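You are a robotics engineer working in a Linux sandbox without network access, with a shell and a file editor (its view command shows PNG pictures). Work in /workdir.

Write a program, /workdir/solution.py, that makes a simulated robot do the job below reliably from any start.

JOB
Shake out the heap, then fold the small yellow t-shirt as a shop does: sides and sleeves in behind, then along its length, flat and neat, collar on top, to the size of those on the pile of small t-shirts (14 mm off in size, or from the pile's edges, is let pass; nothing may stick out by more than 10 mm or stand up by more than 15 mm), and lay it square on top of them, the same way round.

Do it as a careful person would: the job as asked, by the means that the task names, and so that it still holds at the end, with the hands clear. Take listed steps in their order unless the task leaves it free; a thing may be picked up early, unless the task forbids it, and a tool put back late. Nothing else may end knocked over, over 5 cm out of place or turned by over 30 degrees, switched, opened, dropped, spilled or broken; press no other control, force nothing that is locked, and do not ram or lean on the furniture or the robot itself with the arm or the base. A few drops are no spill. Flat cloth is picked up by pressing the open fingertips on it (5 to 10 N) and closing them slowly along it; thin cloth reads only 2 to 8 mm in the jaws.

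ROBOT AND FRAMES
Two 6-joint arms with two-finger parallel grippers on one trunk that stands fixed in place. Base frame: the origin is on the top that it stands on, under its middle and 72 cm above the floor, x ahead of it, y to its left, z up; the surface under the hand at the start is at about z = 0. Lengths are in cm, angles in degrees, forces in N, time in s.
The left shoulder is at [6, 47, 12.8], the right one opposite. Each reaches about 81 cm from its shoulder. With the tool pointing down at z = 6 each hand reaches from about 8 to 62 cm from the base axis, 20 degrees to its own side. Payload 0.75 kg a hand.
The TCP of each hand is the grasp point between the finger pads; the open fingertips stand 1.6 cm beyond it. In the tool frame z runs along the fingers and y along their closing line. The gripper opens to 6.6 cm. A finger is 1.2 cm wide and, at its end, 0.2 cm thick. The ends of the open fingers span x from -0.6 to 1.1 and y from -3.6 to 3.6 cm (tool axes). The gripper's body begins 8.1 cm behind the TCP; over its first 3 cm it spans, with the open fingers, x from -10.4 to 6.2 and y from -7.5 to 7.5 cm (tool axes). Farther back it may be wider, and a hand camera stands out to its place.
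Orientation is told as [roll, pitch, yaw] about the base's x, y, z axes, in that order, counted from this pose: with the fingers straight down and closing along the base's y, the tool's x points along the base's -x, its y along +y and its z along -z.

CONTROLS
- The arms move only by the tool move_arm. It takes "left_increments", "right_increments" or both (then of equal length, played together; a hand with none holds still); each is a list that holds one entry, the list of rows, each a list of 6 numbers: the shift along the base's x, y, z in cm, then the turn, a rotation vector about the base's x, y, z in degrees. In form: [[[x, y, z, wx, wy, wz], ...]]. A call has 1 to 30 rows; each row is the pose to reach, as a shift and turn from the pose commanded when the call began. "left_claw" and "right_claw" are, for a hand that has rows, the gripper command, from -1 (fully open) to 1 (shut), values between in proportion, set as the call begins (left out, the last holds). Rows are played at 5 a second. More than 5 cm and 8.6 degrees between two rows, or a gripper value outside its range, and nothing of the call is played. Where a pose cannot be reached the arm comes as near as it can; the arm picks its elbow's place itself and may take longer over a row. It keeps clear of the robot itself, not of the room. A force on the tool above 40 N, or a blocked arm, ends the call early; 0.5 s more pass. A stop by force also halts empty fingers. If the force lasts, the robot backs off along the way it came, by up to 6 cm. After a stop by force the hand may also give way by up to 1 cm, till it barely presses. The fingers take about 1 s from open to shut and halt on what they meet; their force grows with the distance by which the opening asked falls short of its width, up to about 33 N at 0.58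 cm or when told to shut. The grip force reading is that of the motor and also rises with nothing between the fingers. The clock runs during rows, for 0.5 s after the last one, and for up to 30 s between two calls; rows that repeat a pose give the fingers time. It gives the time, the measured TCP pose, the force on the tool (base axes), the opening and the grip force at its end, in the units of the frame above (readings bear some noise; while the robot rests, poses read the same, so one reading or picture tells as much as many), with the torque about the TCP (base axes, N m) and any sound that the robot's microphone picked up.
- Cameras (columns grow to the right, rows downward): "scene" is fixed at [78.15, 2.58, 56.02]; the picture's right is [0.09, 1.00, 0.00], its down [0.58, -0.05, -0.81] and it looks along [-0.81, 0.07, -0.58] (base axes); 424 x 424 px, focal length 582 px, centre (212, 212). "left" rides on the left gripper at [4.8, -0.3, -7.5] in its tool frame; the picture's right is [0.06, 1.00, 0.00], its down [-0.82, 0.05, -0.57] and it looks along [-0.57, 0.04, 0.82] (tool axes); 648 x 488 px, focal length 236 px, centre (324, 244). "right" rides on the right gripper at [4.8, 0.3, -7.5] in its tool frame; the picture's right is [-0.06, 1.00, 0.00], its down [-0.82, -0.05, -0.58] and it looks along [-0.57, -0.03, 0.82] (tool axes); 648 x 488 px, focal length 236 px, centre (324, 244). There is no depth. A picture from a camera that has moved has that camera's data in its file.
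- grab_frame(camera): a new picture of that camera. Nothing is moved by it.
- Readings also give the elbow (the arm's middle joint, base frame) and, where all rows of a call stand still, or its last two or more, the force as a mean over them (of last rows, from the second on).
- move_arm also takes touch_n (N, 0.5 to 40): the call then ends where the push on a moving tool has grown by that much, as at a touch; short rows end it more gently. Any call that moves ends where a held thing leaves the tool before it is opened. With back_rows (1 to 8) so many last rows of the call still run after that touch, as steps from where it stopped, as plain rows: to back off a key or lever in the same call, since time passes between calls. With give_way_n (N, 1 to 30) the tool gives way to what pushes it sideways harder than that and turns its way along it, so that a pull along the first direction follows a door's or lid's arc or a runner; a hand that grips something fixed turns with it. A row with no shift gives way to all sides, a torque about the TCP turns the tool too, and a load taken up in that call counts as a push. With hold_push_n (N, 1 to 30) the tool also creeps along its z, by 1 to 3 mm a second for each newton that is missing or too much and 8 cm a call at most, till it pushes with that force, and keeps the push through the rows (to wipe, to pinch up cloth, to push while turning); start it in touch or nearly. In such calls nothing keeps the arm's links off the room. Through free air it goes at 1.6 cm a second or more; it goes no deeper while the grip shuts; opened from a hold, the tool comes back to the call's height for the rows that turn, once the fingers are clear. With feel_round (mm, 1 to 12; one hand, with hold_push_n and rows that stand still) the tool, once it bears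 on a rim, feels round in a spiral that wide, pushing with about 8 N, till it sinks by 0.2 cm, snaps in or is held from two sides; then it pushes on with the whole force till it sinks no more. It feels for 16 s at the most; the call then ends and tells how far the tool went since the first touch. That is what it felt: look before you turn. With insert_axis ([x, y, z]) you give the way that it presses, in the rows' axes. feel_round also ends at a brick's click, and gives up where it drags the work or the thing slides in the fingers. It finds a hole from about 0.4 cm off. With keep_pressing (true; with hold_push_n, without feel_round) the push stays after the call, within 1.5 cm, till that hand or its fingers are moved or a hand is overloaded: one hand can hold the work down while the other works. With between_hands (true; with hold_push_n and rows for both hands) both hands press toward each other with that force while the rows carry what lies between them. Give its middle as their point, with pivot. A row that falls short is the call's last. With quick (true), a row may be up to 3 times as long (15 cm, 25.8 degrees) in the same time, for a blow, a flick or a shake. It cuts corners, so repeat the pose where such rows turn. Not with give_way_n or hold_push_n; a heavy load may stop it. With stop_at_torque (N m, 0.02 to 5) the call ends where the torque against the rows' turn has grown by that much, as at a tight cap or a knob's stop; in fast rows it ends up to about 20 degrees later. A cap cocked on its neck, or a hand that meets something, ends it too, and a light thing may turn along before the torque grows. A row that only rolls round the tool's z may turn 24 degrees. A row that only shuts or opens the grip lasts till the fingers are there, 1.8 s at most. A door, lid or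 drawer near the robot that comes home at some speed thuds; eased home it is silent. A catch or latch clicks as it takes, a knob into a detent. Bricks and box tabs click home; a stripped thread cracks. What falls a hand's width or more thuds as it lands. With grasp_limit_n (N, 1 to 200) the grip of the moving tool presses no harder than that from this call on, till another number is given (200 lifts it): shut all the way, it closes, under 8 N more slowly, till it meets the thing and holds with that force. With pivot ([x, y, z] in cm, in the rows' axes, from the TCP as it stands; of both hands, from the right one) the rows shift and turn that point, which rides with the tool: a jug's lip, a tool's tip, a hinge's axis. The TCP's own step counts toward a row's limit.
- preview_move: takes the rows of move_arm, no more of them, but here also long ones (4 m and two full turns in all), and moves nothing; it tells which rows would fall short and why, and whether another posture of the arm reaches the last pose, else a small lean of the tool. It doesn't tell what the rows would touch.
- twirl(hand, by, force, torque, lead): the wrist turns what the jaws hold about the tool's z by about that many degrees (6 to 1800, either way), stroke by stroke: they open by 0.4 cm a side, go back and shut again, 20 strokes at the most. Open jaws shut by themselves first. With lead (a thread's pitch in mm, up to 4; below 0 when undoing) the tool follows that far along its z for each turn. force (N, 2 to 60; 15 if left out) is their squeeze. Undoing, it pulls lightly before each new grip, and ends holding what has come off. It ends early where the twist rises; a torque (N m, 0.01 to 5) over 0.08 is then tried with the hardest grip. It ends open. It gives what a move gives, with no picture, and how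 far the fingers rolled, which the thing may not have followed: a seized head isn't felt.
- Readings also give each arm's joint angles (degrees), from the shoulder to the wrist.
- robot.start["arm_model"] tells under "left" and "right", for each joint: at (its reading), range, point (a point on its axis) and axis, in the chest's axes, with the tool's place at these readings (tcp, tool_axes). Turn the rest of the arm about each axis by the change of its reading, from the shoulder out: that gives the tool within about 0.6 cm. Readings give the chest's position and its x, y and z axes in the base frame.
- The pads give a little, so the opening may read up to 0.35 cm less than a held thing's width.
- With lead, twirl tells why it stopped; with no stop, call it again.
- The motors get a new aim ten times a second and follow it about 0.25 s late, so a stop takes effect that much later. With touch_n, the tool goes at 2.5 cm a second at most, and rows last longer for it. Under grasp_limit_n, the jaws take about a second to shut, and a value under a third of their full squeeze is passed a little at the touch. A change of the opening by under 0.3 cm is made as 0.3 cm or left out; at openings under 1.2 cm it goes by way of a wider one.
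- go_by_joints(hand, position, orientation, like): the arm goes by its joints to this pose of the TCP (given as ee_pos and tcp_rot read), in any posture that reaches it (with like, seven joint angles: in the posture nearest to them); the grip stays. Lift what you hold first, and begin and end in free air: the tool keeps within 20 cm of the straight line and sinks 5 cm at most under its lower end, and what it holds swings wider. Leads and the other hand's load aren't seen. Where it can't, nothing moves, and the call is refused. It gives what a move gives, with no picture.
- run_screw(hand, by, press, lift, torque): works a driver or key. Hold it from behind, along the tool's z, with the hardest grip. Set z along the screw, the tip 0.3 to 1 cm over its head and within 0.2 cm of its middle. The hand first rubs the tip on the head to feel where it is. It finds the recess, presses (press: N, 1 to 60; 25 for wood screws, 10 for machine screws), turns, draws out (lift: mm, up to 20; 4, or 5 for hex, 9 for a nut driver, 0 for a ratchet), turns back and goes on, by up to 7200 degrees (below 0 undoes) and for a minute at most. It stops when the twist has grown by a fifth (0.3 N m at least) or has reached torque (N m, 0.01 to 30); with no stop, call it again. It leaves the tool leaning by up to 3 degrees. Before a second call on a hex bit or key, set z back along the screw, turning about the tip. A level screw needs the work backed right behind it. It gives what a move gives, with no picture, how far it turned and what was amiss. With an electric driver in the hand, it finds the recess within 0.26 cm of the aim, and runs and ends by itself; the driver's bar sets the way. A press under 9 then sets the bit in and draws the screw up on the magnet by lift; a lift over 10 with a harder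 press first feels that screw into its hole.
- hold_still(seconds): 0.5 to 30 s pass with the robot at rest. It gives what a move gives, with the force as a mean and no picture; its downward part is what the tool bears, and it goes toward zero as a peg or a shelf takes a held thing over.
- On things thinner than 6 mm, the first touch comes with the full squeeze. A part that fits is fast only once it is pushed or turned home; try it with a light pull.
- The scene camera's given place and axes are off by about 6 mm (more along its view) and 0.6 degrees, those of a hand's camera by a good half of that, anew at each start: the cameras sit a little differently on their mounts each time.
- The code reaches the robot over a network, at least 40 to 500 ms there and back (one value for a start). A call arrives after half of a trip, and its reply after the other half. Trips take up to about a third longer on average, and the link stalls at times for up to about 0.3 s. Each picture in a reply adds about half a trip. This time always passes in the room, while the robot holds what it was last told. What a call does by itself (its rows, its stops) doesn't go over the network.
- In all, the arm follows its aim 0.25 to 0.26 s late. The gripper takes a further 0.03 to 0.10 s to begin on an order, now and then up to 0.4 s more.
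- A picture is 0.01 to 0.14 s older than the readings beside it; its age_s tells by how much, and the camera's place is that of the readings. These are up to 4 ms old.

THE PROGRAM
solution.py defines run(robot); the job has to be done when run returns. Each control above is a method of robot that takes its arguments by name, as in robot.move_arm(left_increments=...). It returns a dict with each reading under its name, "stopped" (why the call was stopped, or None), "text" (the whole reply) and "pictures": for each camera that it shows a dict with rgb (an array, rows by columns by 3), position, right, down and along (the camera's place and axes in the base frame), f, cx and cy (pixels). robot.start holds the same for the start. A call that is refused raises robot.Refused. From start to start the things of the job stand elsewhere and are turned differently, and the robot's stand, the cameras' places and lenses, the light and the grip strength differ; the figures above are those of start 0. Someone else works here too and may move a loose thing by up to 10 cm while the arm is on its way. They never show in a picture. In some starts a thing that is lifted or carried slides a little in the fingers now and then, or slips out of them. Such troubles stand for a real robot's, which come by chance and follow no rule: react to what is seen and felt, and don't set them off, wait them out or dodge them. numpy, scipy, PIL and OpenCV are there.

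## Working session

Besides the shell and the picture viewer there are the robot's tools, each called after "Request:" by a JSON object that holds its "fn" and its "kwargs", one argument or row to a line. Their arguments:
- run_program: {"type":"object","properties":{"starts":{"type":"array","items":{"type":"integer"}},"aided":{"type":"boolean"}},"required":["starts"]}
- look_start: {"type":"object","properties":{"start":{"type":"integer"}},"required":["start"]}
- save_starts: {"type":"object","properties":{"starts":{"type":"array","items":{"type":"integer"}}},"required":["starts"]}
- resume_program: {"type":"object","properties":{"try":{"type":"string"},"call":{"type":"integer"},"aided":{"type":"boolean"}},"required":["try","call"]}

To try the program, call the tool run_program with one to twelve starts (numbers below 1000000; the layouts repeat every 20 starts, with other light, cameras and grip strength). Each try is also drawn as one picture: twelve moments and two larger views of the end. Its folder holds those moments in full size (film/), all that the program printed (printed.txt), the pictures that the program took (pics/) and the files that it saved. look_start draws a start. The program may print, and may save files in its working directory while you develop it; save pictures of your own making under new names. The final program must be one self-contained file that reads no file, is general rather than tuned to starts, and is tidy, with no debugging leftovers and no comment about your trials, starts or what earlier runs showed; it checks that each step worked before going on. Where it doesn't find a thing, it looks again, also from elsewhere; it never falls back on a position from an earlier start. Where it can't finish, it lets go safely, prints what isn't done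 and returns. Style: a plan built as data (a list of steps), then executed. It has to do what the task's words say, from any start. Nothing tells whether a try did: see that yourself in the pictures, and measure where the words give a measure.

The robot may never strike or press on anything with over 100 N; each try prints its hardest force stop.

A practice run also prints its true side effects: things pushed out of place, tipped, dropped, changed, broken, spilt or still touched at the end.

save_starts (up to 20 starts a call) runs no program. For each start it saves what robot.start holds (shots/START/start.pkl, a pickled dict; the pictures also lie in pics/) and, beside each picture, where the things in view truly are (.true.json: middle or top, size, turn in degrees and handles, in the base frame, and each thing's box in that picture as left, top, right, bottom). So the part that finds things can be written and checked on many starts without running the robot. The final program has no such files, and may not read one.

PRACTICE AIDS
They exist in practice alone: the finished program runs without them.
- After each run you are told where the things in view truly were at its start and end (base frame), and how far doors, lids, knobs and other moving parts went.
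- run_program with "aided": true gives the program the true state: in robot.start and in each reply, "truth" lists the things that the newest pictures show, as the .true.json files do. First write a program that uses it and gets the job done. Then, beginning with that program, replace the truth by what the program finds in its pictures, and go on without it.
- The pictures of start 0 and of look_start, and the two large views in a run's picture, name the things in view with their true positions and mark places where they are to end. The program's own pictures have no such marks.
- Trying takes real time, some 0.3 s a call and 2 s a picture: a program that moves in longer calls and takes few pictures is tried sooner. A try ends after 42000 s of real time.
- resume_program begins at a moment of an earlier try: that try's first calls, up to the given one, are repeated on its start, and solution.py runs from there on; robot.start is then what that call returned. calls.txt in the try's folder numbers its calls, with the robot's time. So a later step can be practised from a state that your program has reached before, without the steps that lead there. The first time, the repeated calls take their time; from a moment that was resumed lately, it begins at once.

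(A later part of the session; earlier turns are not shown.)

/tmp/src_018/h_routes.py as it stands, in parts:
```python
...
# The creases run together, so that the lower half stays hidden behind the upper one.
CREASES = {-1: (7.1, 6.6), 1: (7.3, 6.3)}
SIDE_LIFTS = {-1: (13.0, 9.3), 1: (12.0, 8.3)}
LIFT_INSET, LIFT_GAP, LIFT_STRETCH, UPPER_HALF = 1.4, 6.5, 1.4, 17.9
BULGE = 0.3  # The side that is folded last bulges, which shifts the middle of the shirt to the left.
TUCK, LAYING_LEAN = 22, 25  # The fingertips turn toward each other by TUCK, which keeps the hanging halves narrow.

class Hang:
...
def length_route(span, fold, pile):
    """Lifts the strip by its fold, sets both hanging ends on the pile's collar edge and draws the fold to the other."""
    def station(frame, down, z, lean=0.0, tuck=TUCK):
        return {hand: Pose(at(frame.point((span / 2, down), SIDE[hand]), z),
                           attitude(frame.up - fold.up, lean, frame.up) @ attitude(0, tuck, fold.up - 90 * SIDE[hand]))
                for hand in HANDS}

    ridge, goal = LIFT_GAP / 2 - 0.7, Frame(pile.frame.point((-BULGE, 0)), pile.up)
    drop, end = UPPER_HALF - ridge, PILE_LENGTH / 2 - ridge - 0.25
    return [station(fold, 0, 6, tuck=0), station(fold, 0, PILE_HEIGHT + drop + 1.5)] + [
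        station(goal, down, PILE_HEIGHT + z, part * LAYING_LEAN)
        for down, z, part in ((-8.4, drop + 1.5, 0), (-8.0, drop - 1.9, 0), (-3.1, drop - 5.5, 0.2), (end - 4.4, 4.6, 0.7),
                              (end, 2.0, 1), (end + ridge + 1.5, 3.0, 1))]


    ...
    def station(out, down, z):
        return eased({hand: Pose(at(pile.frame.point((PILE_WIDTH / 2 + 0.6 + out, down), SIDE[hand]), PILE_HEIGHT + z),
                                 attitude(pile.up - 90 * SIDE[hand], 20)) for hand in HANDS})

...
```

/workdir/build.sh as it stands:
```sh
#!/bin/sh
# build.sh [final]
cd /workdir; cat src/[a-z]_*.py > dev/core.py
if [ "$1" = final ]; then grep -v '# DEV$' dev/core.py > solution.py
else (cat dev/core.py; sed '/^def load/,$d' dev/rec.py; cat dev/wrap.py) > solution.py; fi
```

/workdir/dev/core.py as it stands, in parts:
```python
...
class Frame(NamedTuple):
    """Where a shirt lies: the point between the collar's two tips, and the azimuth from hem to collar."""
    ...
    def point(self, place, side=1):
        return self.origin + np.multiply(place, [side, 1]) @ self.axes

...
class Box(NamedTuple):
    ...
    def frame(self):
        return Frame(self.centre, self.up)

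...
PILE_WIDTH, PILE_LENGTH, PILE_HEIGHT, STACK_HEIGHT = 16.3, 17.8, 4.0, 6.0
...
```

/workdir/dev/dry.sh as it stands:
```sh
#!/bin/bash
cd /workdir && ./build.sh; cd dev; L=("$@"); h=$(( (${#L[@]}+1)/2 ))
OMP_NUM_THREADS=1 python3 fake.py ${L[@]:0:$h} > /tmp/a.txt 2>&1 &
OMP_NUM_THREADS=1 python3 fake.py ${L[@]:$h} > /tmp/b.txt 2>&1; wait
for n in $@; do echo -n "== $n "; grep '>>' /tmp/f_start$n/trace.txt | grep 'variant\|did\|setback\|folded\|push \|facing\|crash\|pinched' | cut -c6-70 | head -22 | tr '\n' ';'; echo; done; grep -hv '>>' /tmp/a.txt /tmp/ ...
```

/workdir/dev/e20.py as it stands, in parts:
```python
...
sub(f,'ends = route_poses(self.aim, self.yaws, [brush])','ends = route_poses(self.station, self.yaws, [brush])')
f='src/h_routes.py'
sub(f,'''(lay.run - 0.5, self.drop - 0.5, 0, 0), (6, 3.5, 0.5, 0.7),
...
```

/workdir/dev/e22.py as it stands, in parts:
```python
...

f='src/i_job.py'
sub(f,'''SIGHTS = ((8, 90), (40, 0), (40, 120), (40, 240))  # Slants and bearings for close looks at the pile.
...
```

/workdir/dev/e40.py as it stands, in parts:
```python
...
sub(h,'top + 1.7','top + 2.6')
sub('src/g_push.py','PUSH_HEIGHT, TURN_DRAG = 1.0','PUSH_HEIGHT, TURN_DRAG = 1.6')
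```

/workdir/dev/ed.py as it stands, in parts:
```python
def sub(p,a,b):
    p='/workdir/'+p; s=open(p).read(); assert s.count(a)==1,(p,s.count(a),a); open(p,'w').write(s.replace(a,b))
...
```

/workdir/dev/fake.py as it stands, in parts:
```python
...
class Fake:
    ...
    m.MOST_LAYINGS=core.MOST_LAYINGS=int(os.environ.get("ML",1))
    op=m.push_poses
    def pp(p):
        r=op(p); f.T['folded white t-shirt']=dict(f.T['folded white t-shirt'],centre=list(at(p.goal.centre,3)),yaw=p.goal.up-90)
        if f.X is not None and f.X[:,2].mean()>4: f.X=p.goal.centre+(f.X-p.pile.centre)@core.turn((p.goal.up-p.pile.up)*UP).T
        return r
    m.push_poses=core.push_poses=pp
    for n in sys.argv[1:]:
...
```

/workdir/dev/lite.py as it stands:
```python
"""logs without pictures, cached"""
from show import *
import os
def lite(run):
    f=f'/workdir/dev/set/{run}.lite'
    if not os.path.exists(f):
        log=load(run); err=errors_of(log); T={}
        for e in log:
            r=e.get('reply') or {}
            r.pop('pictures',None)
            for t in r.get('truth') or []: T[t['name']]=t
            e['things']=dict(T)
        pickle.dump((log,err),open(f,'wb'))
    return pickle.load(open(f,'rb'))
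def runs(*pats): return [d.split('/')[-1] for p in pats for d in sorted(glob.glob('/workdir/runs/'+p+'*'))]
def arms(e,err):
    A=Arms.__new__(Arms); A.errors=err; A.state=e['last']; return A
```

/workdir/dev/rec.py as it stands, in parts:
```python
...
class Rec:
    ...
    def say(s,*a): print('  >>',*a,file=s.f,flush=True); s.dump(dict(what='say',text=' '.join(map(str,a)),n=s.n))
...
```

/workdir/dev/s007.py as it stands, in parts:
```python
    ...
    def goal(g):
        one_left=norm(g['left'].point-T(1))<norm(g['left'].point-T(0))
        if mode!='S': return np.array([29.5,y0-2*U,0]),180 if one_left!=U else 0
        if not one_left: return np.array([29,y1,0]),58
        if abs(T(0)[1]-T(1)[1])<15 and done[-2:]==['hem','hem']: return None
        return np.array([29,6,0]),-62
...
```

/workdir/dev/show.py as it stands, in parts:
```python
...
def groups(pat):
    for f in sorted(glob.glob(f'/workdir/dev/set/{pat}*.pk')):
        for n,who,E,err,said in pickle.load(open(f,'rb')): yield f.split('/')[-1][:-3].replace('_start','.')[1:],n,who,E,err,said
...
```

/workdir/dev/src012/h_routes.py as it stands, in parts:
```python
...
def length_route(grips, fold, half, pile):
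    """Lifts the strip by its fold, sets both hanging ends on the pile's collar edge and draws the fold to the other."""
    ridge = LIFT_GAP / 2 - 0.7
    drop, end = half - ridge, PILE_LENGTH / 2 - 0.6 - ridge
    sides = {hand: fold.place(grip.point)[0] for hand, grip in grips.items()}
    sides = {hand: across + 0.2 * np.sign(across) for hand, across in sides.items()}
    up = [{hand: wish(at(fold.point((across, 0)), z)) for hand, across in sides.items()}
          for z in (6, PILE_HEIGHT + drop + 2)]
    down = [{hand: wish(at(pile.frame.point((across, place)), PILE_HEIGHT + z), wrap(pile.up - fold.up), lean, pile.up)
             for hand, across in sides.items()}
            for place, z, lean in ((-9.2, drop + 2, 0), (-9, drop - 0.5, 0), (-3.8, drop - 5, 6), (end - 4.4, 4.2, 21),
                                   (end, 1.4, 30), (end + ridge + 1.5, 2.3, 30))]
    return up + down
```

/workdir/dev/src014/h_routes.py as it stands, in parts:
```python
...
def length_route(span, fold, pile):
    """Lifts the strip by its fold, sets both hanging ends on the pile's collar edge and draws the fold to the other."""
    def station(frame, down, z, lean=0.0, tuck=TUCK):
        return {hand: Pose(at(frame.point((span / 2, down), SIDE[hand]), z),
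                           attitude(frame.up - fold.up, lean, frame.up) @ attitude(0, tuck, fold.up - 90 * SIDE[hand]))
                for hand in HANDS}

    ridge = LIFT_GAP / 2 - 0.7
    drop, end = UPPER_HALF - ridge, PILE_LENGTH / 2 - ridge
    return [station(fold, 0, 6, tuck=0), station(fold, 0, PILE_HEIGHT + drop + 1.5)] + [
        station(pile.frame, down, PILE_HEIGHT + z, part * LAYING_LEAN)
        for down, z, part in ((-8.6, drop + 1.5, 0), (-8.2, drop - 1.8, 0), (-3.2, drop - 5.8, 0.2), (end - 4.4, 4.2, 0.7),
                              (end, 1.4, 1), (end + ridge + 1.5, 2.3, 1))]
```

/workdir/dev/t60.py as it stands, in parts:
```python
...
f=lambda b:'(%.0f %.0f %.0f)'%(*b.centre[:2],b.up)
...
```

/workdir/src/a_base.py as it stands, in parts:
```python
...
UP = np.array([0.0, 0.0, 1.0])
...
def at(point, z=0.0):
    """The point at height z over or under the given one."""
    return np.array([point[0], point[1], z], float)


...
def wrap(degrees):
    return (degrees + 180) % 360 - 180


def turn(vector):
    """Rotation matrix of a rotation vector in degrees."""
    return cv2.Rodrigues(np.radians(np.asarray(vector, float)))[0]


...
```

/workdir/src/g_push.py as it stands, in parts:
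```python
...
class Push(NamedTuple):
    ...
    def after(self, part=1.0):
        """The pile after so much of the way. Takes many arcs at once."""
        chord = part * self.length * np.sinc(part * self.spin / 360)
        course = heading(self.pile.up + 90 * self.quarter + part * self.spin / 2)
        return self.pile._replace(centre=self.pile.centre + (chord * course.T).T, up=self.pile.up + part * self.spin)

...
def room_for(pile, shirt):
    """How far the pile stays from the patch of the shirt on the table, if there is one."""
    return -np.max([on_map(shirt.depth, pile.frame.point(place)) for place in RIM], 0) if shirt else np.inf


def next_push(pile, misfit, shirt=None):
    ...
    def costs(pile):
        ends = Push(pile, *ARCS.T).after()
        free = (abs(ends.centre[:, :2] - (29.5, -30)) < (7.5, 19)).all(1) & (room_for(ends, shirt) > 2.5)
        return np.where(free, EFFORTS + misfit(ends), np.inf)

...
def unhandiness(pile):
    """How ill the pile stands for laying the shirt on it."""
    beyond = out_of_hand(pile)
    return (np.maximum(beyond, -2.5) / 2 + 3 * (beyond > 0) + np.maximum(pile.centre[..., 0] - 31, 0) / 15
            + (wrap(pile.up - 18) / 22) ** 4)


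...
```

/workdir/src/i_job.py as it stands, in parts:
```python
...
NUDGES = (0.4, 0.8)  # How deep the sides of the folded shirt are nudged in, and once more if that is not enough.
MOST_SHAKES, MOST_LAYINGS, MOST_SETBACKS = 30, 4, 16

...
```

View /workdir/view/a.jpg

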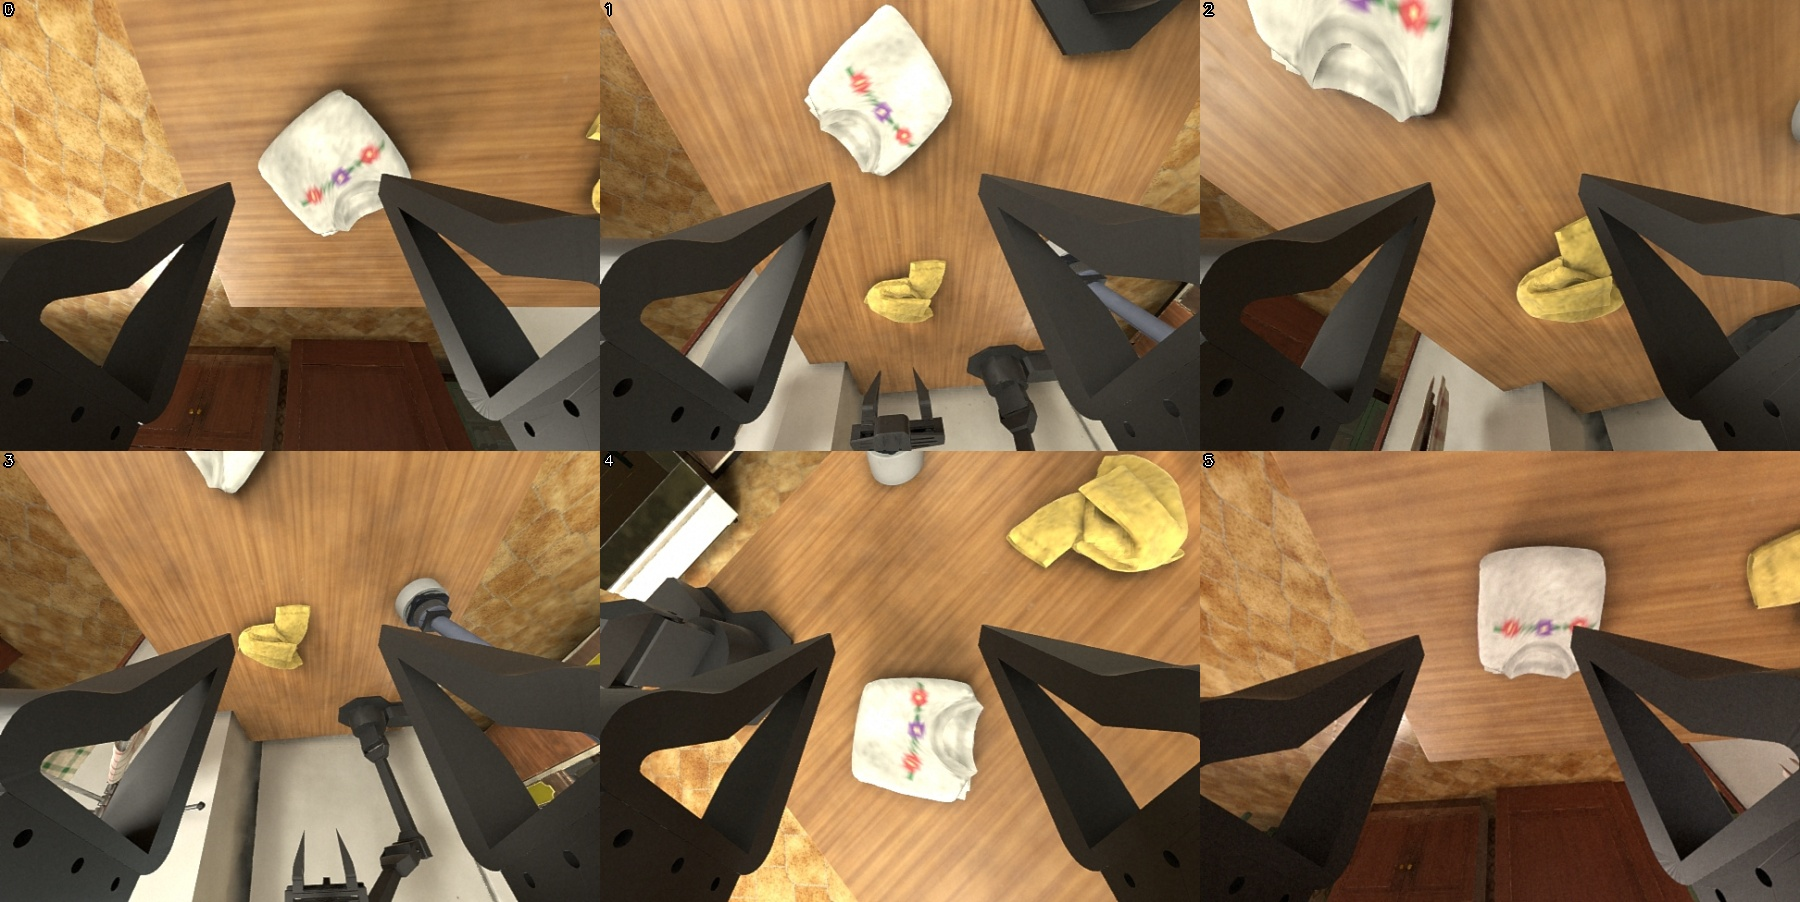

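```bash
cd /workdir && for d in runs/017_start* runs/018_start*; do echo "== ${d#runs/} $(grep '>> variant' $d/trace.txt | cut -c13-80)"; grep '>> box\|>> folded length' $d/trace.txt | cut -c6-125; done | sed 's/\], \[/ | /; s/[][,]//g' | cut -c1-110
```

```text
== 017_start128  D 1.3 17 0.0 1
folded length -0.1 34.7 15.8
box 1.2 1.1 0.7 1.3 | 0.4 0.5 0.0 0.2 2.3 1.3 0.6 0.5 6.8 7.3 6 top 7.4 'is 23 mm off in size'
box 0.7 0.8 0.7 1.2 | 0.1 0.4 0.1 0.2 1.9 1.2 0.4 0.4 6.8 7.2 4 top 7.4 'is 19 mm off in size'
box 0.3 1.0 0.6 1.2 | -0.3 0.1 0.2 0.2 1.8 1.2 0.9 0.5 6.8 7.3 3 top 7.4 'is 18 mm off in size'
box 0.4 1.1 0.6 1.3 | -0.2 0.1 0.2 0.3 1.9 1.3 0.9 0.4 6.8 7.2 3 top 7.3 'is 19 mm off in size'
== 017_start130  D 1.9 17 0.4 0
folded length 0.4 34.4 14.8
box 1.3 -0.2 0.4 0.3 | -0.5 -0.6 0.2 -0.3 1.2 1.3 1.3 0.7 7.  7.8 5 top 7.7 'sticks out by 13 mm'
box 0.8 -0.3 0.4 0.6 | -0.6 -0.6 0.2 -0.3 1.2 0.8 0.8 0.8 7.  7.8 5 top 7.7 
box 0.9 -0.3 0.5 0.6 | -0.5 -0.6 0.3 -0.1 1.1 0.9 0.9 0.5 6.8 7.3 5 top 7.2 
box 0.4 -0.2 0.5 0.6 | -0.9 -0.5 0.3 -0.0 1.3 0.9 0.9 0.5 6.8 7.3 3 top 7.2 
== 017_start131  D 1.3 22 0.4 1
folded length 0.3 34.7 15.8
box 1.8 0.1 0.4 1.0 | -0.0 -0.4 0.1 0.3 1.9 1.8 1.6 1.1 6.4 7.5 2 top 7.4 'is 19 mm off in size' "is 18
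box 1.0 0.2 0.4 1.0 | -0.2 -0.2 0.1 0.2 1.4 1.  1.  1.1 6.4 7.5 2 top 7.4 
box 0.7 0.3 0.5 1.1 | -0.6 -0.1 0.2 0.2 1.6 1.1 1.2 1.2 6.4 7.6 1 top 7.5 'is 16 mm off in size' 'stick
box 0.8 0.3 0.5 1.1 | -0.6 -0.1 0.2 0.4 1.6 1.1 1.3 1.1 6.4 7.5 1 top 7.5 'is 16 mm off in size' 'stick
box 0.7 0.2 0.6 0.7 | -0.6 -0.2 0.3 0.2 1.4 0.7 1.2 1.1 6.5 7.6 2 top 7.5 'sticks out by 12 mm'
== 017_start135  W 1.6 17 0.4 1
folded length 0.3 34.9 15.6
box 1.4 0.1 0.4 1.4 | -0.3 -0.2 0.1 0.5 1.8 1.4 1.5 0.8 6.5 7.3 2 top 7.3 'is 18 mm off in size' 'stick
box 0.7 0.2 0.4 1.2 | -0.4 -0.0 0.1 0.3 1.6 1.2 0.9 0.8 6.5 7.3 3 top 7.3 'is 16 mm off in size'
box 0.4 0.7 0.3 1.3 | -0.8 0.3 -0.1 0.5 1.7 1.3 1.1 1.  6.4 7.4 2 top 7.4 'is 17 mm off in size' 'stick
box 0.5 0.7 0.3 1.3 | -0.8 0.3 -0.0 0.6 1.6 1.3 1.  0.9 6.3 7.2 2 top 7.4 'is 16 mm off in size'
== 017_start136  W 1.6 22 0.0 1
folded length 0.3 34.6 15.4
box 0.3 0.8 0.8 1.0 | -0.4 0.5 0.3 0.2 1.8 1.  0.8 0.6 6.4 7.  0 top 7.2 'is 18 mm off in size'
box 0.2 0.6 0.8 1.1 | -0.2 0.3 0.3 0.2 1.9 1.1 0.4 0.7 6.4 7.1 1 top 7.2 'is 19 mm off in size'
box -0.1 0.8 0.5 1.3 | -0.6 0.5 0.1 0.4 1.9 1.3 0.4 0.8 6.4 7.2 3 top 7.2 'is 19 mm off in size'
box -0.0 0.9 0.5 1.3 | -0.7 0.6 0.2 0.6 1.8 1.3 0.6 0.6 6.3 6.9 1 top 7.0 'is 18 mm off in size'
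box 0.1 0.6 0.6 1.1 | -0.5 0.3 0.2 0.5 1.7 1.1 0.5 0.6 6.3 6.9 2 top 7.2 'is 17 mm off in size'
== 017_start137  D 1.9 22 0.0 0
folded length 0.3 34.4 15.1
box 0.8 -0.6 0.6 0.6 | 0.0 -0.8 0.3 -0.3 1.2 0.8 0.6 1.5 6.9 8.4 3 top 8.4 
box 0.6 -0.7 0.6 0.6 | 0.1 -0.9 0.3 -0.3 1.2 0.9 0.6 1.4 6.9 8.3 3 top 8.4 
box 0.7 -0.3 0.9 0.7 | 0.1 -0.7 0.6 -0.2 1.6 0.9 0.3 1.3 6.4 7.8 3 top 7.9 'is 16 mm off in size'
box 0.1 0.3 0.5 1.2 | -0.5 -0.1 0.2 0.3 1.7 1.2 0.5 1.3 6.4 7.7 1 top 7.9 'is 17 mm off in size'
== 017_start138  W 1.3 17 0.4 0
folded length -0.1 34.7 16.0
box 1.5 1.0 0.5 0.7 | -0.0 0.3 0.2 -0.0 2.5 1.5 1.5 1.1 6.7 7.9 0 top 7.8 'is 25 mm off in size' "is 15
box 1.0 0.8 0.5 0.8 | -0.0 0.3 0.2 -0.0 1.8 1.  0.9 1.2 6.7 7.9 1 top 7.8 'is 18 mm off in size'
box 1.1 0.9 0.5 0.7 | 0.0 0.4 0.3 0.1 1.9 1.1 0.9 1.  6.4 7.4 1 top 7.4 'is 19 mm off in size'
box 0.5 0.7 0.8 1.0 | -0.5 0.4 0.5 0.1 1.7 1.  0.8 1.1 6.4 7.6 2 top 7.5 'is 17 mm off in size'
== 017_start141  W 1.9 17 0.0 1
folded length -0.0 34.7 15.8
box 1.7 1.8 0.4 0.9 | 0.3 1.0 0.0 0.3 3.6 1.8 1.5 0.7 6.2 6.9 -1 top 7.3 'is 36 mm off in size' "is 18 
box 1.0 1.0 0.4 0.9 | 0.1 0.6 0.1 0.2 2.  1.  0.8 0.8 6.1 6.9 0 top 7.3 'is 20 mm off in size'
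box 0.7 1.3 0.0 1.0 | -0.4 0.8 -0.3 0.2 2.  1.3 1.  0.8 6.1 6.9 3 top 7.3 'is 20 mm off in size'
box 0.7 1.4 0.1 1.2 | -0.3 0.9 -0.3 0.5 2.1 1.4 1.  0.8 6.  6.8 2 top 7.2 'is 21 mm off in size'
box 0.8 1.4 0.1 0.9 | -0.4 1.0 -0.2 0.5 2.3 1.4 1.2 0.8 6.  6.8 0 top 7.2 'is 23 mm off in size' 'stick
== 017_start142  W 1.3 22 0.0 0
folded length 0.1 34.7 16.3
box 0.2 0.6 0.7 0.4 | -0.2 0.4 0.4 -0.7 1.1 0.7 0.3 1.1 6.8 7.9 1 top 7.8 
box 0.1 0.5 0.7 0.4 | -0.2 0.3 0.5 -0.7 1.1 0.7 0.4 1.1 6.7 7.9 1 top 7.8 
box 0.2 0.5 0.8 0.7 | -0.2 0.3 0.5 -0.2 1.5 0.8 0.4 0.7 6.4 7.1 1 top 7.4 'is 15 mm off in size'
box -0.2 0.5 0.9 0.8 | -0.5 0.1 0.7 -0.1 1.7 0.9 0.5 0.8 6.5 7.3 2 top 7.5 'is 17 mm off in size'
== 017_start145  W 1.9 22 0.4 1
folded length -0.1 35.0 16.1
box 1.4 1.5 0.3 1.3 | -0.2 0.7 0.2 0.1 2.9 1.5 1.8 0.5 6.5 7.  -1 top 7.1 'is 29 mm off in size' "is 15
box 0.1 1.9 0.5 1.1 | -0.8 1.1 0.3 0.3 2.  1.9 0.9 0.5 6.5 7.  0 top 7.1 'is 20 mm off in size' "is 19 
box 0.1 1.7 0.5 0.7 | -0.8 0.8 0.3 0.2 1.8 1.7 0.9 0.5 6.5 7.  0 top 7.1 'is 18 mm off in size' "is 17 
box 0.2 1.9 0.8 0.7 | -0.7 1.0 0.4 -0.0 2.1 1.9 1.  0.5 6.2 6.8 0 top 6.8 'is 21 mm off in size' "is 19
== 017_start148  W 1.6 17 0.0 0
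folded length 0.1 34.8 15.6
box 0.7 1.8 -0.1 1.0 | 0.1 0.0 -0.4 0.5 2.5 1.8 1.7 1.1 6.9 8.  -1 top 7.8 'is 25 mm off in size' "is 1
box 0.8 0.9 -0.1 1.4 | 0.2 0.3 -0.4 0.6 1.8 1.4 0.6 1.1 6.8 7.9 0 top 7.8 'is 18 mm off in size'
box 0.8 0.9 -0.0 1.3 | 0.2 0.3 -0.3 0.6 1.8 1.3 0.7 0.5 6.6 7.1 0 top 7.0 'is 18 mm off in size'
box 0.2 1.6 0.4 1.5 | -0.6 0.8 -0.1 0.4 1.9 1.6 0.9 0.5 6.6 7.2 4 top 7.1 'is 19 mm off in size' "is 16
box 0.3 1.4 0.0 1.1 | -0.6 0.7 -0.3 0.7 1.7 1.4 0.9 0.6 6.9 7.4 4 top 7.1 'is 17 mm off in size'
== 017_start149  W 1.6 22 0.4 0
folded length 0.2 34.5 15.6
box 0.8 0.2 0.5 0.5 | -0.2 -0.4 0.3 -0.4 1.  0.8 0.7 1.1 6.8 7.8 3 top 7.9 
box 0.5 0.2 0.5 0.8 | -0.2 -0.4 0.3 -0.4 1.3 0.8 0.7 1.  6.9 7.8 3 top 7.9 
box 0.8 0.2 0.7 0.9 | -0.1 -0.4 0.4 -0.1 1.6 0.9 0.7 0.8 6.5 7.3 3 top 7.4 'is 16 mm off in size'
box 0.3 -0.3 0.6 0.8 | -0.3 -0.6 0.3 -0.0 1.4 0.8 0.4 0.8 6.5 7.3 2 top 7.4 
== 018_start150  22 17.9
folded length 0.1 35.0 16.0
box 0.8 1.0 0.3 0.9 | -0.1 0.2 -0.2 0.1 1.8 1.  1.1 1.6 6.9 7.6 -2 top 7.4 'is 18 mm off in size' 'stic
box 0.9 1.1 0.2 0.9 | -0.1 0.2 -0.2 0.1 2.  1.1 1.1 1.3 6.9 7.3 -2 top 7.2 'is 20 mm off in size' 'stic
folded length 0.0 34.7 15.2
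box 0.5 0.8 0.0 0.3 | -0.5 0.6 -0.2 -1.0 1.2 1.  0.7 1.5 7.  7.5 3 top 7.3 
box 0.4 0.9 -0.0 0.3 | -0.6 0.7 -0.3 -0.9 1.3 0.9 0.8 1.6 7.  7.6 2 top 7.3 'stands up by 16 mm'
== 018_start151  26 17.9
folded length 0.3 34.6 15.5
box 1.0 0.5 0.4 0.2 | -0.2 0.1 0.0 -0.7 1.6 1.  0.9 1.5 7.  7.5 3 top 7.3 'is 16 mm off in size'
box 0.9 0.5 0.5 0.2 | -0.1 0.1 0.2 -0.5 1.4 0.9 0.7 1.4 6.8 7.4 3 top 7.2 
box 0.8 0.4 0.7 0.4 | -0.1 0.0 0.3 -0.5 1.2 0.8 0.6 1.5 6.8 7.5 3 top 7.2 
== 018_start152  22 17.5
folded length 0.3 34.6 16.2
box 0.1 1.3 0.3 0.2 | -0.2 0.7 -0.2 -0.6 1.4 1.3 0.5 1.6 6.9 7.6 -2 top 7.4 'stands up by 16 mm'
box 0.2 1.2 0.2 0.3 | -0.2 0.6 -0.2 -0.6 1.3 1.2 0.6 1.5 6.9 7.5 -2 top 7.3 
box 0.2 1.2 0.2 0.4 | -0.3 0.6 -0.2 -0.5 1.4 1.2 0.8 1.5 6.9 7.5 -2 top 7.4 
== 018_start153  26 17.9
folded length 0.1 34.7 16.1
box 0.9 1.6 0.4 0.7 | 0.4 1.0 -0.0 -0.4 2.5 1.6 0.6 1.2 6.6 7.2 1 top 7.5 'is 25 mm off in size' "is 16
box 0.9 1.6 0.5 0.9 | 0.5 0.6 0.1 -0.1 2.6 1.6 1.  1.2 6.4 7.2 0 top 7.5 'is 26 mm off in size' "is 16 
folded length 0.2 34.8 16.0
box 0.9 1.5 0.7 0.8 | -0.3 0.7 0.4 -0.5 2.4 1.5 1.5 0.9 6.3 6.9 -5 top 7.2 'is 24 mm off in size' "is 1
box 1.0 1.3 0.8 0.7 | -0.2 0.7 0.5 -0.5 2.3 1.3 1.3 0.8 6.2 6.8 -4 top 7.1 'is 23 mm off in size' 'stic
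folded length -0.2 34.6 15.4
box 1.2 1.2 0.7 1.0 | -0.9 0.8 0.3 -0.5 2.4 1.2 2.4 0.9 6.3 6.9 -4 top 7.1 'is 24 mm off in size' 'stic
box 1.4 1.2 0.7 1.0 | -0.8 0.7 0.3 -0.4 2.5 1.4 2.4 0.8 6.3 6.8 -3 top 7.1 'is 25 mm off in size' 'stic
folded length -0.1 34.6 15.7
box 0.6 0.3 0.8 0.7 | 0.1 -0.5 0.6 -0.1 1.5 0.8 0.7 1.1 6.4 7.1 2 top 7.2 'is 15 mm off in size'
box 0.5 0.2 0.9 0.7 | 0.1 -0.5 0.6 -0.1 1.5 0.9 0.7 1.  6.4 7.  2 top 7.1 'is 15 mm off in size'
box 0.4 0.3 0.9 0.6 | 0.0 -0.6 0.6 -0.2 1.5 0.9 0.8 1.1 6.4 7.1 1 top 7.2 'is 15 mm off in size'
== 018_start154  22 17.9
folded length 0.1 34.5 16.1
box 0.7 0.4 0.3 0.1 | -0.2 -0.4 -0.0 -0.7 1.1 0.7 0.7 1.  6.4 7.  2 top 7.1 
box 0.5 0.1 0.0 0.0 | -0.6 -0.2 -0.3 -0.5 0.8 0.6 0.9 1.  6.4 7.  1 top 7.2 
== 018_start155  26 17.5
folded length 0.3 34.5 15.6
box 0.1 0.9 0.2 0.2 | -1.1 0.7 -0.2 -0.6 1.  1.1 1.  1.  6.4 7.  2 top 7.2 
box -0.0 1.0 0.2 0.3 | -1.2 0.7 -0.1 -0.6 0.9 1.2 0.9 1.  6.5 7.  2 top 7.2 
== 018_start156  22 17.9
folded length -0.3 34.6 15.7
box -1.3 1.0 0.2 0.3 | -1.5 0.1 -0.2 -0.3 1.4 1.5 0.7 1.5 6.4 7.5 -1 top 7.4 "is 15 mm off the pile's ed
box -1.3 1.1 0.1 0.4 | -1.5 0.3 -0.3 -0.2 1.2 1.5 0.6 1.4 6.4 7.4 -1 top 7.3 "is 15 mm off the pile's ed
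folded length 0.0 35.0 15.5
box -0.3 1.3 -0.0 0.5 | -0.9 0.1 -0.3 -0.1 1.  1.3 1.3 1.6 6.6 7.6 1 top 7.5 'sticks out by 13 mm' 'sta
box -0.3 1.1 0.0 0.5 | -0.9 0.2 -0.2 -0.2 0.7 1.1 1.1 1.5 6.6 7.5 2 top 7.4 'sticks out by 11 mm'
folded length -0.0 34.7 15.7
box 0.1 0.2 -0.0 0.8 | -0.6 -0.3 -0.3 -0.0 0.8 0.8 0.6 1.2 6.5 7.2 1 top 7.2 
box -0.0 0.3 -0.1 0.9 | -0.6 -0.2 -0.4 0.2 0.8 0.9 0.6 1.3 6.6 7.3 0 top 7.2 
== 018_start157  26 17.9
folded length 0.1 34.9 16.2
box 0.8 1.1 0.1 0.9 | 0.2 0.6 -0.2 -0.3 1.9 1.1 0.7 1.  6.4 7.  1 top 7.2 'is 19 mm off in size'
box 0.6 1.2 0.2 0.9 | 0.1 0.6 -0.2 -0.3 1.8 1.2 0.7 1.  6.4 7.  1 top 7.2 'is 18 mm off in size'
== 018_start158  22 17.5
folded length 0.1 34.6 15.3
box -0.3 1.1 0.3 0.4 | -0.5 0.3 0.1 -0.8 0.8 1.1 0.8 1.2 6.6 7.2 -1 top 7.3 
box -0.1 0.9 0.5 0.3 | -0.5 0.1 0.2 -0.9 0.8 0.9 0.8 1.3 6.7 7.3 0 top 7.3 
== 018_start159  26 17.9
folded length 0.3 34.5 16.1
box 1.2 0.2 0.2 0.8 | 0.2 -0.1 -0.2 -0.3 1.4 1.2 0.8 1.3 6.5 7.3 3 top 7.4 
box 1.4 0.2 0.3 0.7 | 0.0 -0.1 -0.2 -0.1 1.5 1.4 1.3 1.3 6.4 7.3 2 top 7.5 'is 15 mm off in size' 'stic
== 018_start160  22 17.9
folded length 0.1 34.6 15.4
box 0.9 0.6 -0.0 0.5 | -0.2 0.1 -0.4 -0.3 1.5 0.9 1.1 1.  6.3 7.  0 top 7.1 'is 15 mm off in size' 'sti
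box 0.8 0.7 0.0 0.6 | -0.1 0.1 -0.3 -0.2 1.4 0.8 0.9 0.8 6.2 6.8 -1 top 7.0 
box 1.0 0.3 -0.1 0.7 | -0.0 -0.2 -0.4 0.1 1.3 1.  1.1 0.9 6.3 6.9 -1 top 7.1 'sticks out by 11 mm'
== 018_start161  26 17.5
folded length 0.3 34.5 15.9
box 0.7 0.9 0.3 0.4 | 0.2 0.3 -0.1 -0.8 1.6 0.9 0.6 1.6 6.6 7.6 3 top 7.8 'is 16 mm off in size' 'stand
box 0.6 0.9 0.5 0.5 | 0.1 0.4 0.1 -0.7 1.5 0.9 0.6 1.5 6.5 7.5 2 top 7.6 'is 15 mm off in size'
folded length -0.0 34.7 15.7
box 0.2 -0.1 0.4 0.5 | -0.4 -0.3 0.1 -0.4 0.9 0.5 0.5 1.4 6.6 7.4 2 top 7.4 
box 0.1 0.3 0.4 0.5 | -0.5 -0.2 0.2 -0.4 0.9 0.5 0.4 1.3 6.5 7.3 2 top 7.4 
```

```bash
cd /workdir && cat dev/t55.py dev/t51.py; python3 - <<'EOF'
import sys; sys.path.insert(0,'/workdir/dev')
from show import *
for name,n,who,E,err,said in groups('018_start150'):
    if 'measure' in who:
        print(E[0]['things']['small yellow t-shirt']); break
EOF
```

```text
"""top view of each laying (last measure of neaten) in the true pile frame"""
from show import *
ims=[];labs=[]; Z=5.5; rows=[]
G=list(groups(sys.argv[1]))
for i,(name,n,who,E,err,said) in enumerate(G):
    if 'neaten/measure' in who and not (i+1<len(G) and 'neaten/measure' in G[i+1][2] and G[i+1][0]==name):
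        P=pile_of(E[0]); v=view_of(E[0],err); s=14
        im=crop(v,P.frame,Z,12.5,s); c=lambda a,d:(int((12.5-a)*s),int((12.5+d)*s))
        cv2.rectangle(im,c(8.15,-8.9),c(-8.15,8.9),(255,0,0),1); cv2.rectangle(im,c(9.55,-10.3),c(-9.55,10.3),(0,0,255),1)
        t=E[0]['things']['small yellow t-shirt']
        for k,p in enumerate(t['own_corners']+[t['neck']]):
            a,d=P.frame.place(np.array(p)); cv2.circle(im,c(a,d),4,[(255,0,0),(0,160,0),(0,0,255),(255,0,255),(0,0,0)][k],-1)
        for p in t['corners']:
            a,d=P.frame.place(np.array(p)); cv2.drawMarker(im,c(a,d),(255,255,255),0,8)
        ims.append(im); labs.append(f'{name}#{v.n}')
mont(ims,'/workdir/view/a.jpg',5,350,labs)
"""true shoulder/fold widths after letting go and after each later touch"""
from lite import *
def quad(T):
    t=T['small yellow t-shirt']; w=T['folded white t-shirt']; F=Frame(at(w['centre']),w['yaw']+90)
    C=F.place(np.array([at(c) for c in t['corners']])); top=C[C[:,1]<0]; bot=C[C[:,1]>0]
    if len(top)!=2: return 'odd'
    H=F.place(np.array(t['own_corners']+[t['neck']]))
    return 'sh %4.1f %5.1f (%4.1f) fold %4.1f %5.1f (%4.1f) y %4.1f hem %4.1f %4.1f tips %4.1f %4.1f neck %4.1f %5.1f top %.1f'%(top[:,0].max(),top[:,0].min(),np.ptp(top[:,0]),bot[:,0].max(),bot[:,0].min(),np.ptp(bot[:,0]),bot[:,1].mean(),*H[:4,0],*H[4],t['top_z'])
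if __name__=='__main__':
  for run in runs(*sys.argv[1:]):
    log,err=lite(run); S=lambda k:[e['text'] for e in log if e['what']=='say' and e['text'].startswith(k)]
    if not S('pinched'): continue
    print(run,S('variant')[0][8:] if S('variant') else '',S('edges')[-1][S('edges')[-1].index('[['):],S('pinched')[0][8:21])
    last=None
    for e in log:
        if e['what'] in('move_arm','grab_frame') and any(k in e['who'] for k in('pile/let_go','pat','neaten','square','report')):
            q=quad(e['things'])
            if q!=last and 'return' not in e['who']: print('   #%3d %-22s'%(e['n'],e['who'][:22]),q)
            last=q
{'name': 'small yellow t-shirt', 'centre': [30.0, -18.1, 5.5], 'corners': [[33.6, -7.1, 3.9], [20.5, -14.8, 5.9], [27.1, -28.1, 5.5], [41.6, -21.9, 4.3]], 'top_z': 7.4, 'own_corners': [[34.2, -12.7, 4.5], [36.7, -20.8, 4.7], [33.0, -17.2, 4.6], [33.6, -15.2, 4.4]], 'lies_open': 0.32, 'neck': [38.7, -14.8, 4.4]}
```

```bash
cd /workdir/dev && python3 - <<'EOF'
from ed import *
sub('src/g_push.py','''        free = (abs(ends.centre[:, :2] - (29.5, -30)) < (7.5, 19)).all(1) & (room_for(ends, shirt) > 2.5)''','''        free = (abs(ends.centre[:, :2] - (35, -30)) < (13, 20)).all(1) & (room_for(ends, shirt) > 3)''')
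sub('src/g_push.py','''    return (np.maximum(beyond, -2.5) / 2 + 3 * (beyond > 0) + np.maximum(pile.centre[..., 0] - 31, 0) / 15
            + (wrap(pile.up - 18) / 22) ** 4)''','''    return (np.maximum(beyond, -2.5) / 2 + 3 * (beyond > 0) + np.interp(pile.centre[..., 0], (31, 36, 48), (0, 0.3, 12))
            + (wrap(pile.up - 18) / 22) ** 4)''')
sub('src/h_routes.py','CREASES = {-1: (7.1, 6.6), 1: (7.3, 6.3)}','CREASES = {-1: (6.9, 6.3), 1: (7.1, 6.0)}')
sub('src/h_routes.py','''BULGE = 0.3  # The side that is folded last bulges, which shifts the middle of the shirt to the left.
''','')
sub('src/h_routes.py','''    ridge, goal = LIFT_GAP / 2 - 0.7, Frame(pile.frame.point((-BULGE, 0)), pile.up)
''','''    ridge = LIFT_GAP / 2 - 0.7
''')
sub('src/h_routes.py','station(goal, down, PILE_HEIGHT + z','station(pile.frame, down, PILE_HEIGHT + z')
sub('src/i_job.py','MOST_SHAKES, MOST_LAYINGS, MOST_SETBACKS = 30, 4, 16','MOST_SHAKES, MOST_LAYINGS, MOST_SETBACKS = 40, 5, 20')
sub('dev/fake.py','''        r=op(p); f.T['folded white t-shirt']=dict(f.T['folded white t-shirt'],centre=list(at(p.goal.centre,3)),yaw=p.goal.up-90)
        if f.X is not None and f.X[:,2].mean()>4: f.X=p.goal.centre+(f.X-p.pile.centre)@core.turn((p.goal.up-p.pile.up)*UP).T
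        return r
    m.push_poses=core.push_poses=pp''','''        g=p.after(); f.T['folded white t-shirt']=dict(f.T['folded white t-shirt'],centre=list(at(g.centre,3)),yaw=g.up-90)
        if f.X is not None and f.X[:,2].mean()>4: f.X=g.centre+(f.X-p.pile.centre)@core.turn((g.up-p.pile.up)*UP).T
        return p
    m.next_push=lambda *a: pp(op(*a))''')
sub('dev/fake.py','op=m.push_poses','op=m.next_push')
EOF
cd ..; ./build.sh; cd dev; (OMP_NUM_THREADS=1 timeout 550 python3 t60.py 3 0 1 2 3 4 5 6 7 8 9 9 9 0 > /tmp/a.txt 2>&1 &  OMP_NUM_THREADS=1 timeout 550 python3 t60.py 4 10 11 12 13 14 15 16 17 18 19 17 17 17 > /tmp/b.txt 2>&1; wait); cat /tmp/a.txt /tmp/b.txt
```

```text
0 (29 -27 -22) r1/10/40>(29 -17 18)(29 -16 19) room 2.5 oh -2.0 || r3/11/-40>(28 -26 -21) 1s
1 (28 -42 -17) r1/24/35>(27 -19 18)(27 -19 17) r0/4/5>(31 -18 22)(31 -18 21) room 4.6 oh -2.5 || r3/14/-40>(31 -31 -17) r3/11/0>(28 -42 -18) 1s
2 (34 -41 15) r1/12/-10>(32 -29 5)(32 -29 8) r1/11/15>(29 -19 23)(28 -19 26) room 4.4 oh -1.4 || r2/2/0>(25 -20 24) r3/22/-5>(34 -40 22) 1s
3 (28 -32 -7) r1/15/20>(27 -17 13)(27 -18 15) r0/4/0>(31 -17 15)(31 -17 7) room 4.0 oh -1.4 || r2/2/0>(30 -18 4) r3/15/-15>(28 -32 -7) 1s
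4 (27 -48 6) r1/29/5>(23 -19 11)(22 -19 14) r0/9/0>(30 -17 14)(29 -18 14) room 5.2 oh -1.2 || r3/12/-30>(30 -31 -14) r3/16/15>(28 -47 -6) 1s
5 (29 -29 32) r0/5/-5>(33 -27 27)(33 -27 28) r1/10/-5>(29 -18 23)(29 -19 26) room 4.8 oh -0.8 || r2/5/0>(25 -22 26) r3/9/5>(30 -28 32) 1s
6 (30 -32 31) r0/5/-5>(34 -29 26)(35 -29 20) r1/12/0>(31 -18 20)(31 -18 23) room 4.3 oh -2.2 || r2/6/-5>(26 -19 19) r3/12/10>(32 -30 29) 1s
7 (26 -41 18) r1/22/-20>(23 -19 -2)(22 -18 -3) r0/9/20>(31 -16 17)(31 -17 16) room 4.3 oh -2.5 || r3/22/-5>(38 -38 18) r2/12/-5>(27 -41 15) 1s
8 (30 -41 12) r1/22/0>(25 -19 12)(25 -19 12) r0/6/5>(31 -17 17)(31 -18 14) room 5.2 oh -2.0 || r2/6/0>(24 -19 14) r3/22/0>(30 -42 16) 1s
9 (31 -25 -37) r3/5/5>(28 -29 -32)(28 -29 -29) r1/12/50>(29 -17 21)(29 -16 24) room 1.9 oh -2.2 || r3/14/-45>(29 -30 -22) r1/6/-15>(32 -23 -35) 1s
9 (31 -25 -37) r3/5/5>(28 -29 -32)(28 -29 -34) r1/14/45>(31 -16 11)(30 -16 14) room 3.7 oh -3.0 || r3/14/-45>(28 -31 -30) r1/6/-5>(32 -25 -32) 1s
9 (31 -25 -37) r3/5/5>(28 -29 -32)(28 -29 -31) r1/14/45>(30 -16 14)(30 -16 14) room 3.4 oh -1.9 || r3/14/-40>(30 -28 -16) r1/4/-15>(31 -25 -31) 1s
0 (29 -27 -22) r1/10/40>(29 -17 18)(29 -17 17) room 4.1 oh -2.0 || r3/10/-40>(29 -27 -21) 1s
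10 (36 -33 37) r1/15/-20>(29 -19 17)(29 -21 22) room 6.8 oh -0.0 || r3/14/15>(35 -32 37) 1s
11 (37 -31 -6) r1/15/30>(35 -16 24)(35 -16 25) room 3.4 oh -2.4 || r3/15/-30>(38 -33 -2) 1s
12 (29 -33 19) r0/5/0>(34 -31 19)(33 -31 20) r1/12/0>(29 -19 20)(30 -21 17) room 7.7 oh 0.1 || r3/11/5>(34 -31 18) r2/5/0>(28 -33 15) 1s
13 (36 -43 -7) r1/26/30>(33 -17 23)(33 -17 21) room 3.8 oh -2.8 || r3/26/-25>(37 -42 -5) 1s
14 (36 -42 17) r1/25/-5>(30 -17 12)(31 -17 9) room 4.9 oh -1.1 || r3/25/10>(38 -42 23) 1s
15 (29 -41 -1) r1/24/15>(27 -17 14)(26 -17 17) r0/5/-5>(31 -16 12)(31 -16 16) room 3.5 oh -3.5 || r2/5/0>(25 -18 12) r3/24/-10>(28 -43 5) 1s
16 (34 -31 -31) r1/16/50>(35 -16 19)(36 -17 21) room 4.3 oh -1.3 || r3/15/-50>(37 -33 -12) r2/4/-15>(33 -31 -27) 1s
17 (35 -26 -32) r3/10/15>(31 -35 -17)(32 -35 -14) r1/18/35>(30 -18 21)(30 -18 25) room 4.1 oh -2.0 || r3/18/-45>(31 -35 -19) r1/10/-15>(34 -26 -27) 1s
18 (35 -32 1) r1/15/20>(32 -17 21)(32 -17 18) room 4.4 oh -2.3 || r3/15/-15>(36 -32 3) 1s
19 (29 -35 16) r1/16/0>(25 -20 16)(25 -20 19) r0/5/0>(30 -18 19)(30 -18 20) room 4.3 oh -3.1 || r2/6/0>(24 -19 12) r3/18/5>(29 -35 20) 1s
17 (35 -26 -32) r3/10/15>(31 -35 -17)(31 -35 -18) r1/19/35>(31 -16 17)(30 -16 20) room 2.8 oh -4.4 || r3/19/-25>(33 -35 -6) r1/9/-25>(35 -26 -28) 1s
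17 (35 -26 -32) r3/10/15>(31 -35 -17)(32 -35 -18) r1/19/40>(31 -17 22)(31 -17 26) room 2.9 oh -2.9 || r3/16/-45>(32 -33 -17) r1/8/-15>(35 -27 -30) 1s
17 (35 -26 -32) r3/10/15>(31 -35 -17)(31 -36 -17) r1/19/35>(31 -17 18)(31 -18 17) room 5.5 oh -1.8 || r3/19/-40>(30 -36 -19) r1/11/-10>(34 -26 -24) 1s
```

```bash
cd /workdir && cat > dev/wrap.py <<'EOF'


run_job=run
def run(robot):
    R=Rec(robot,limit=220)
    try: run_job(R)
    except TimeoutError: R.say('timeout')
    except Exception: R.say('crash',traceback.format_exc())
EOF
timeout 570 dev/dry.sh 162 167 169 177 2>&1 | cut -c1-600
```

```text
== 162 facing None [30.  6.  0.] 90;facing None [30. 12.  0.] 90;did hem;facing True [30.  6.  0.] 90;did hem;folded -1;folded 1;push right [ 31.6 -28.8] 5 arc [1.0, 12.5, -10.0];push right [ 29.2 -17.8] 20 arc [1.0, 11.25, 15.0];pinched [0.4, 0.4] {'left': (np.float64(-77.49097675616922), 20),;folded length 0.1 34.7 14.3;push right [ 31.6 -28.8] 5 arc [3.0, 11.25, -15.0];push right [ 33.8 -41.1] 15 arc [3.0, 12.5, 10.0];
== 167 facing None [24.  6.  0.] 110;facing None [30.  6.  0.] 110;did hem;facing True [24.  6.  0.] 110;did hem;folded -1;folded 1;push right [ 22.5 -19. ] -2 arc [1.0, 22.5, -20.0];push right [ 29.9 -18. ] 18 arc [0.0, 7.5, 20.0];pinched [0.4, 0.4] {'left': (np.float64(-77.87774807425991), 20),;folded length -0.0 34.7 14.2;push right [ 35.6 -38.4] 13 arc [3.0, 21.25, -5.0];push right [ 26.1 -41. ] 18 arc [2.0, 10.0, 5.0];
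== 169 facing None [30.  6.  0.] 110;facing None [36.  6.  0.] 110;did hem;facing True [30.  6.  0.] 110;did hem;folded -1;folded 1;push right [ 33.3 -14.1] 13 arc [1.0, 11.25, 50.0];pinched [0.4, 0.4] {'left': (np.float64(-77.92936174732925), 20),;folded length 0.0 34.7 14.2;push right [ 31.1 -24.8] -37 arc [3.0, 11.25, -50.0];
== 177 facing None [30.  6.  0.] 90;facing None [30. 12.  0.] 90;did hem;facing True [30.  6.  0.] 90;did hem;folded -1;folded 1;push right [ 31.2 -35. ] -17 arc [3.0, 10.0, 15.0];push right [ 31.  -16.5] 18 arc [1.0, 18.75, 35.0];pinched [0.4, 0.4] {'left': (np.float64(-78.00598808713154), 20),;folded length -0.0 34.7 14.3;push right [ 31.3 -35. ] -17 arc [3.0, 18.75, -35.0];push right [ 35.4 -25.9] -32 arc [1.0, 10.0, -15.0];
Not done: the folded shirt is 24 mm off in size and is 25 mm off the pile's edge
162 t 249 off [2.4 0.5 2. ]
Not done: the folded shirt is 20 mm off in size and is 26 mm off the pile's edge
167 t 247 off [2.2 1.  2. ]
Not done: the folded shirt is 23 mm off in size and is 31 mm off the pile's edge
169 t 222 off [ 1.7 -1.5  2. ]
Not done: the folded shirt is 24 mm off in size and is 29 mm off the pile's edge
177 t 251 off [ 1.7 -1.4  2. ]
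```

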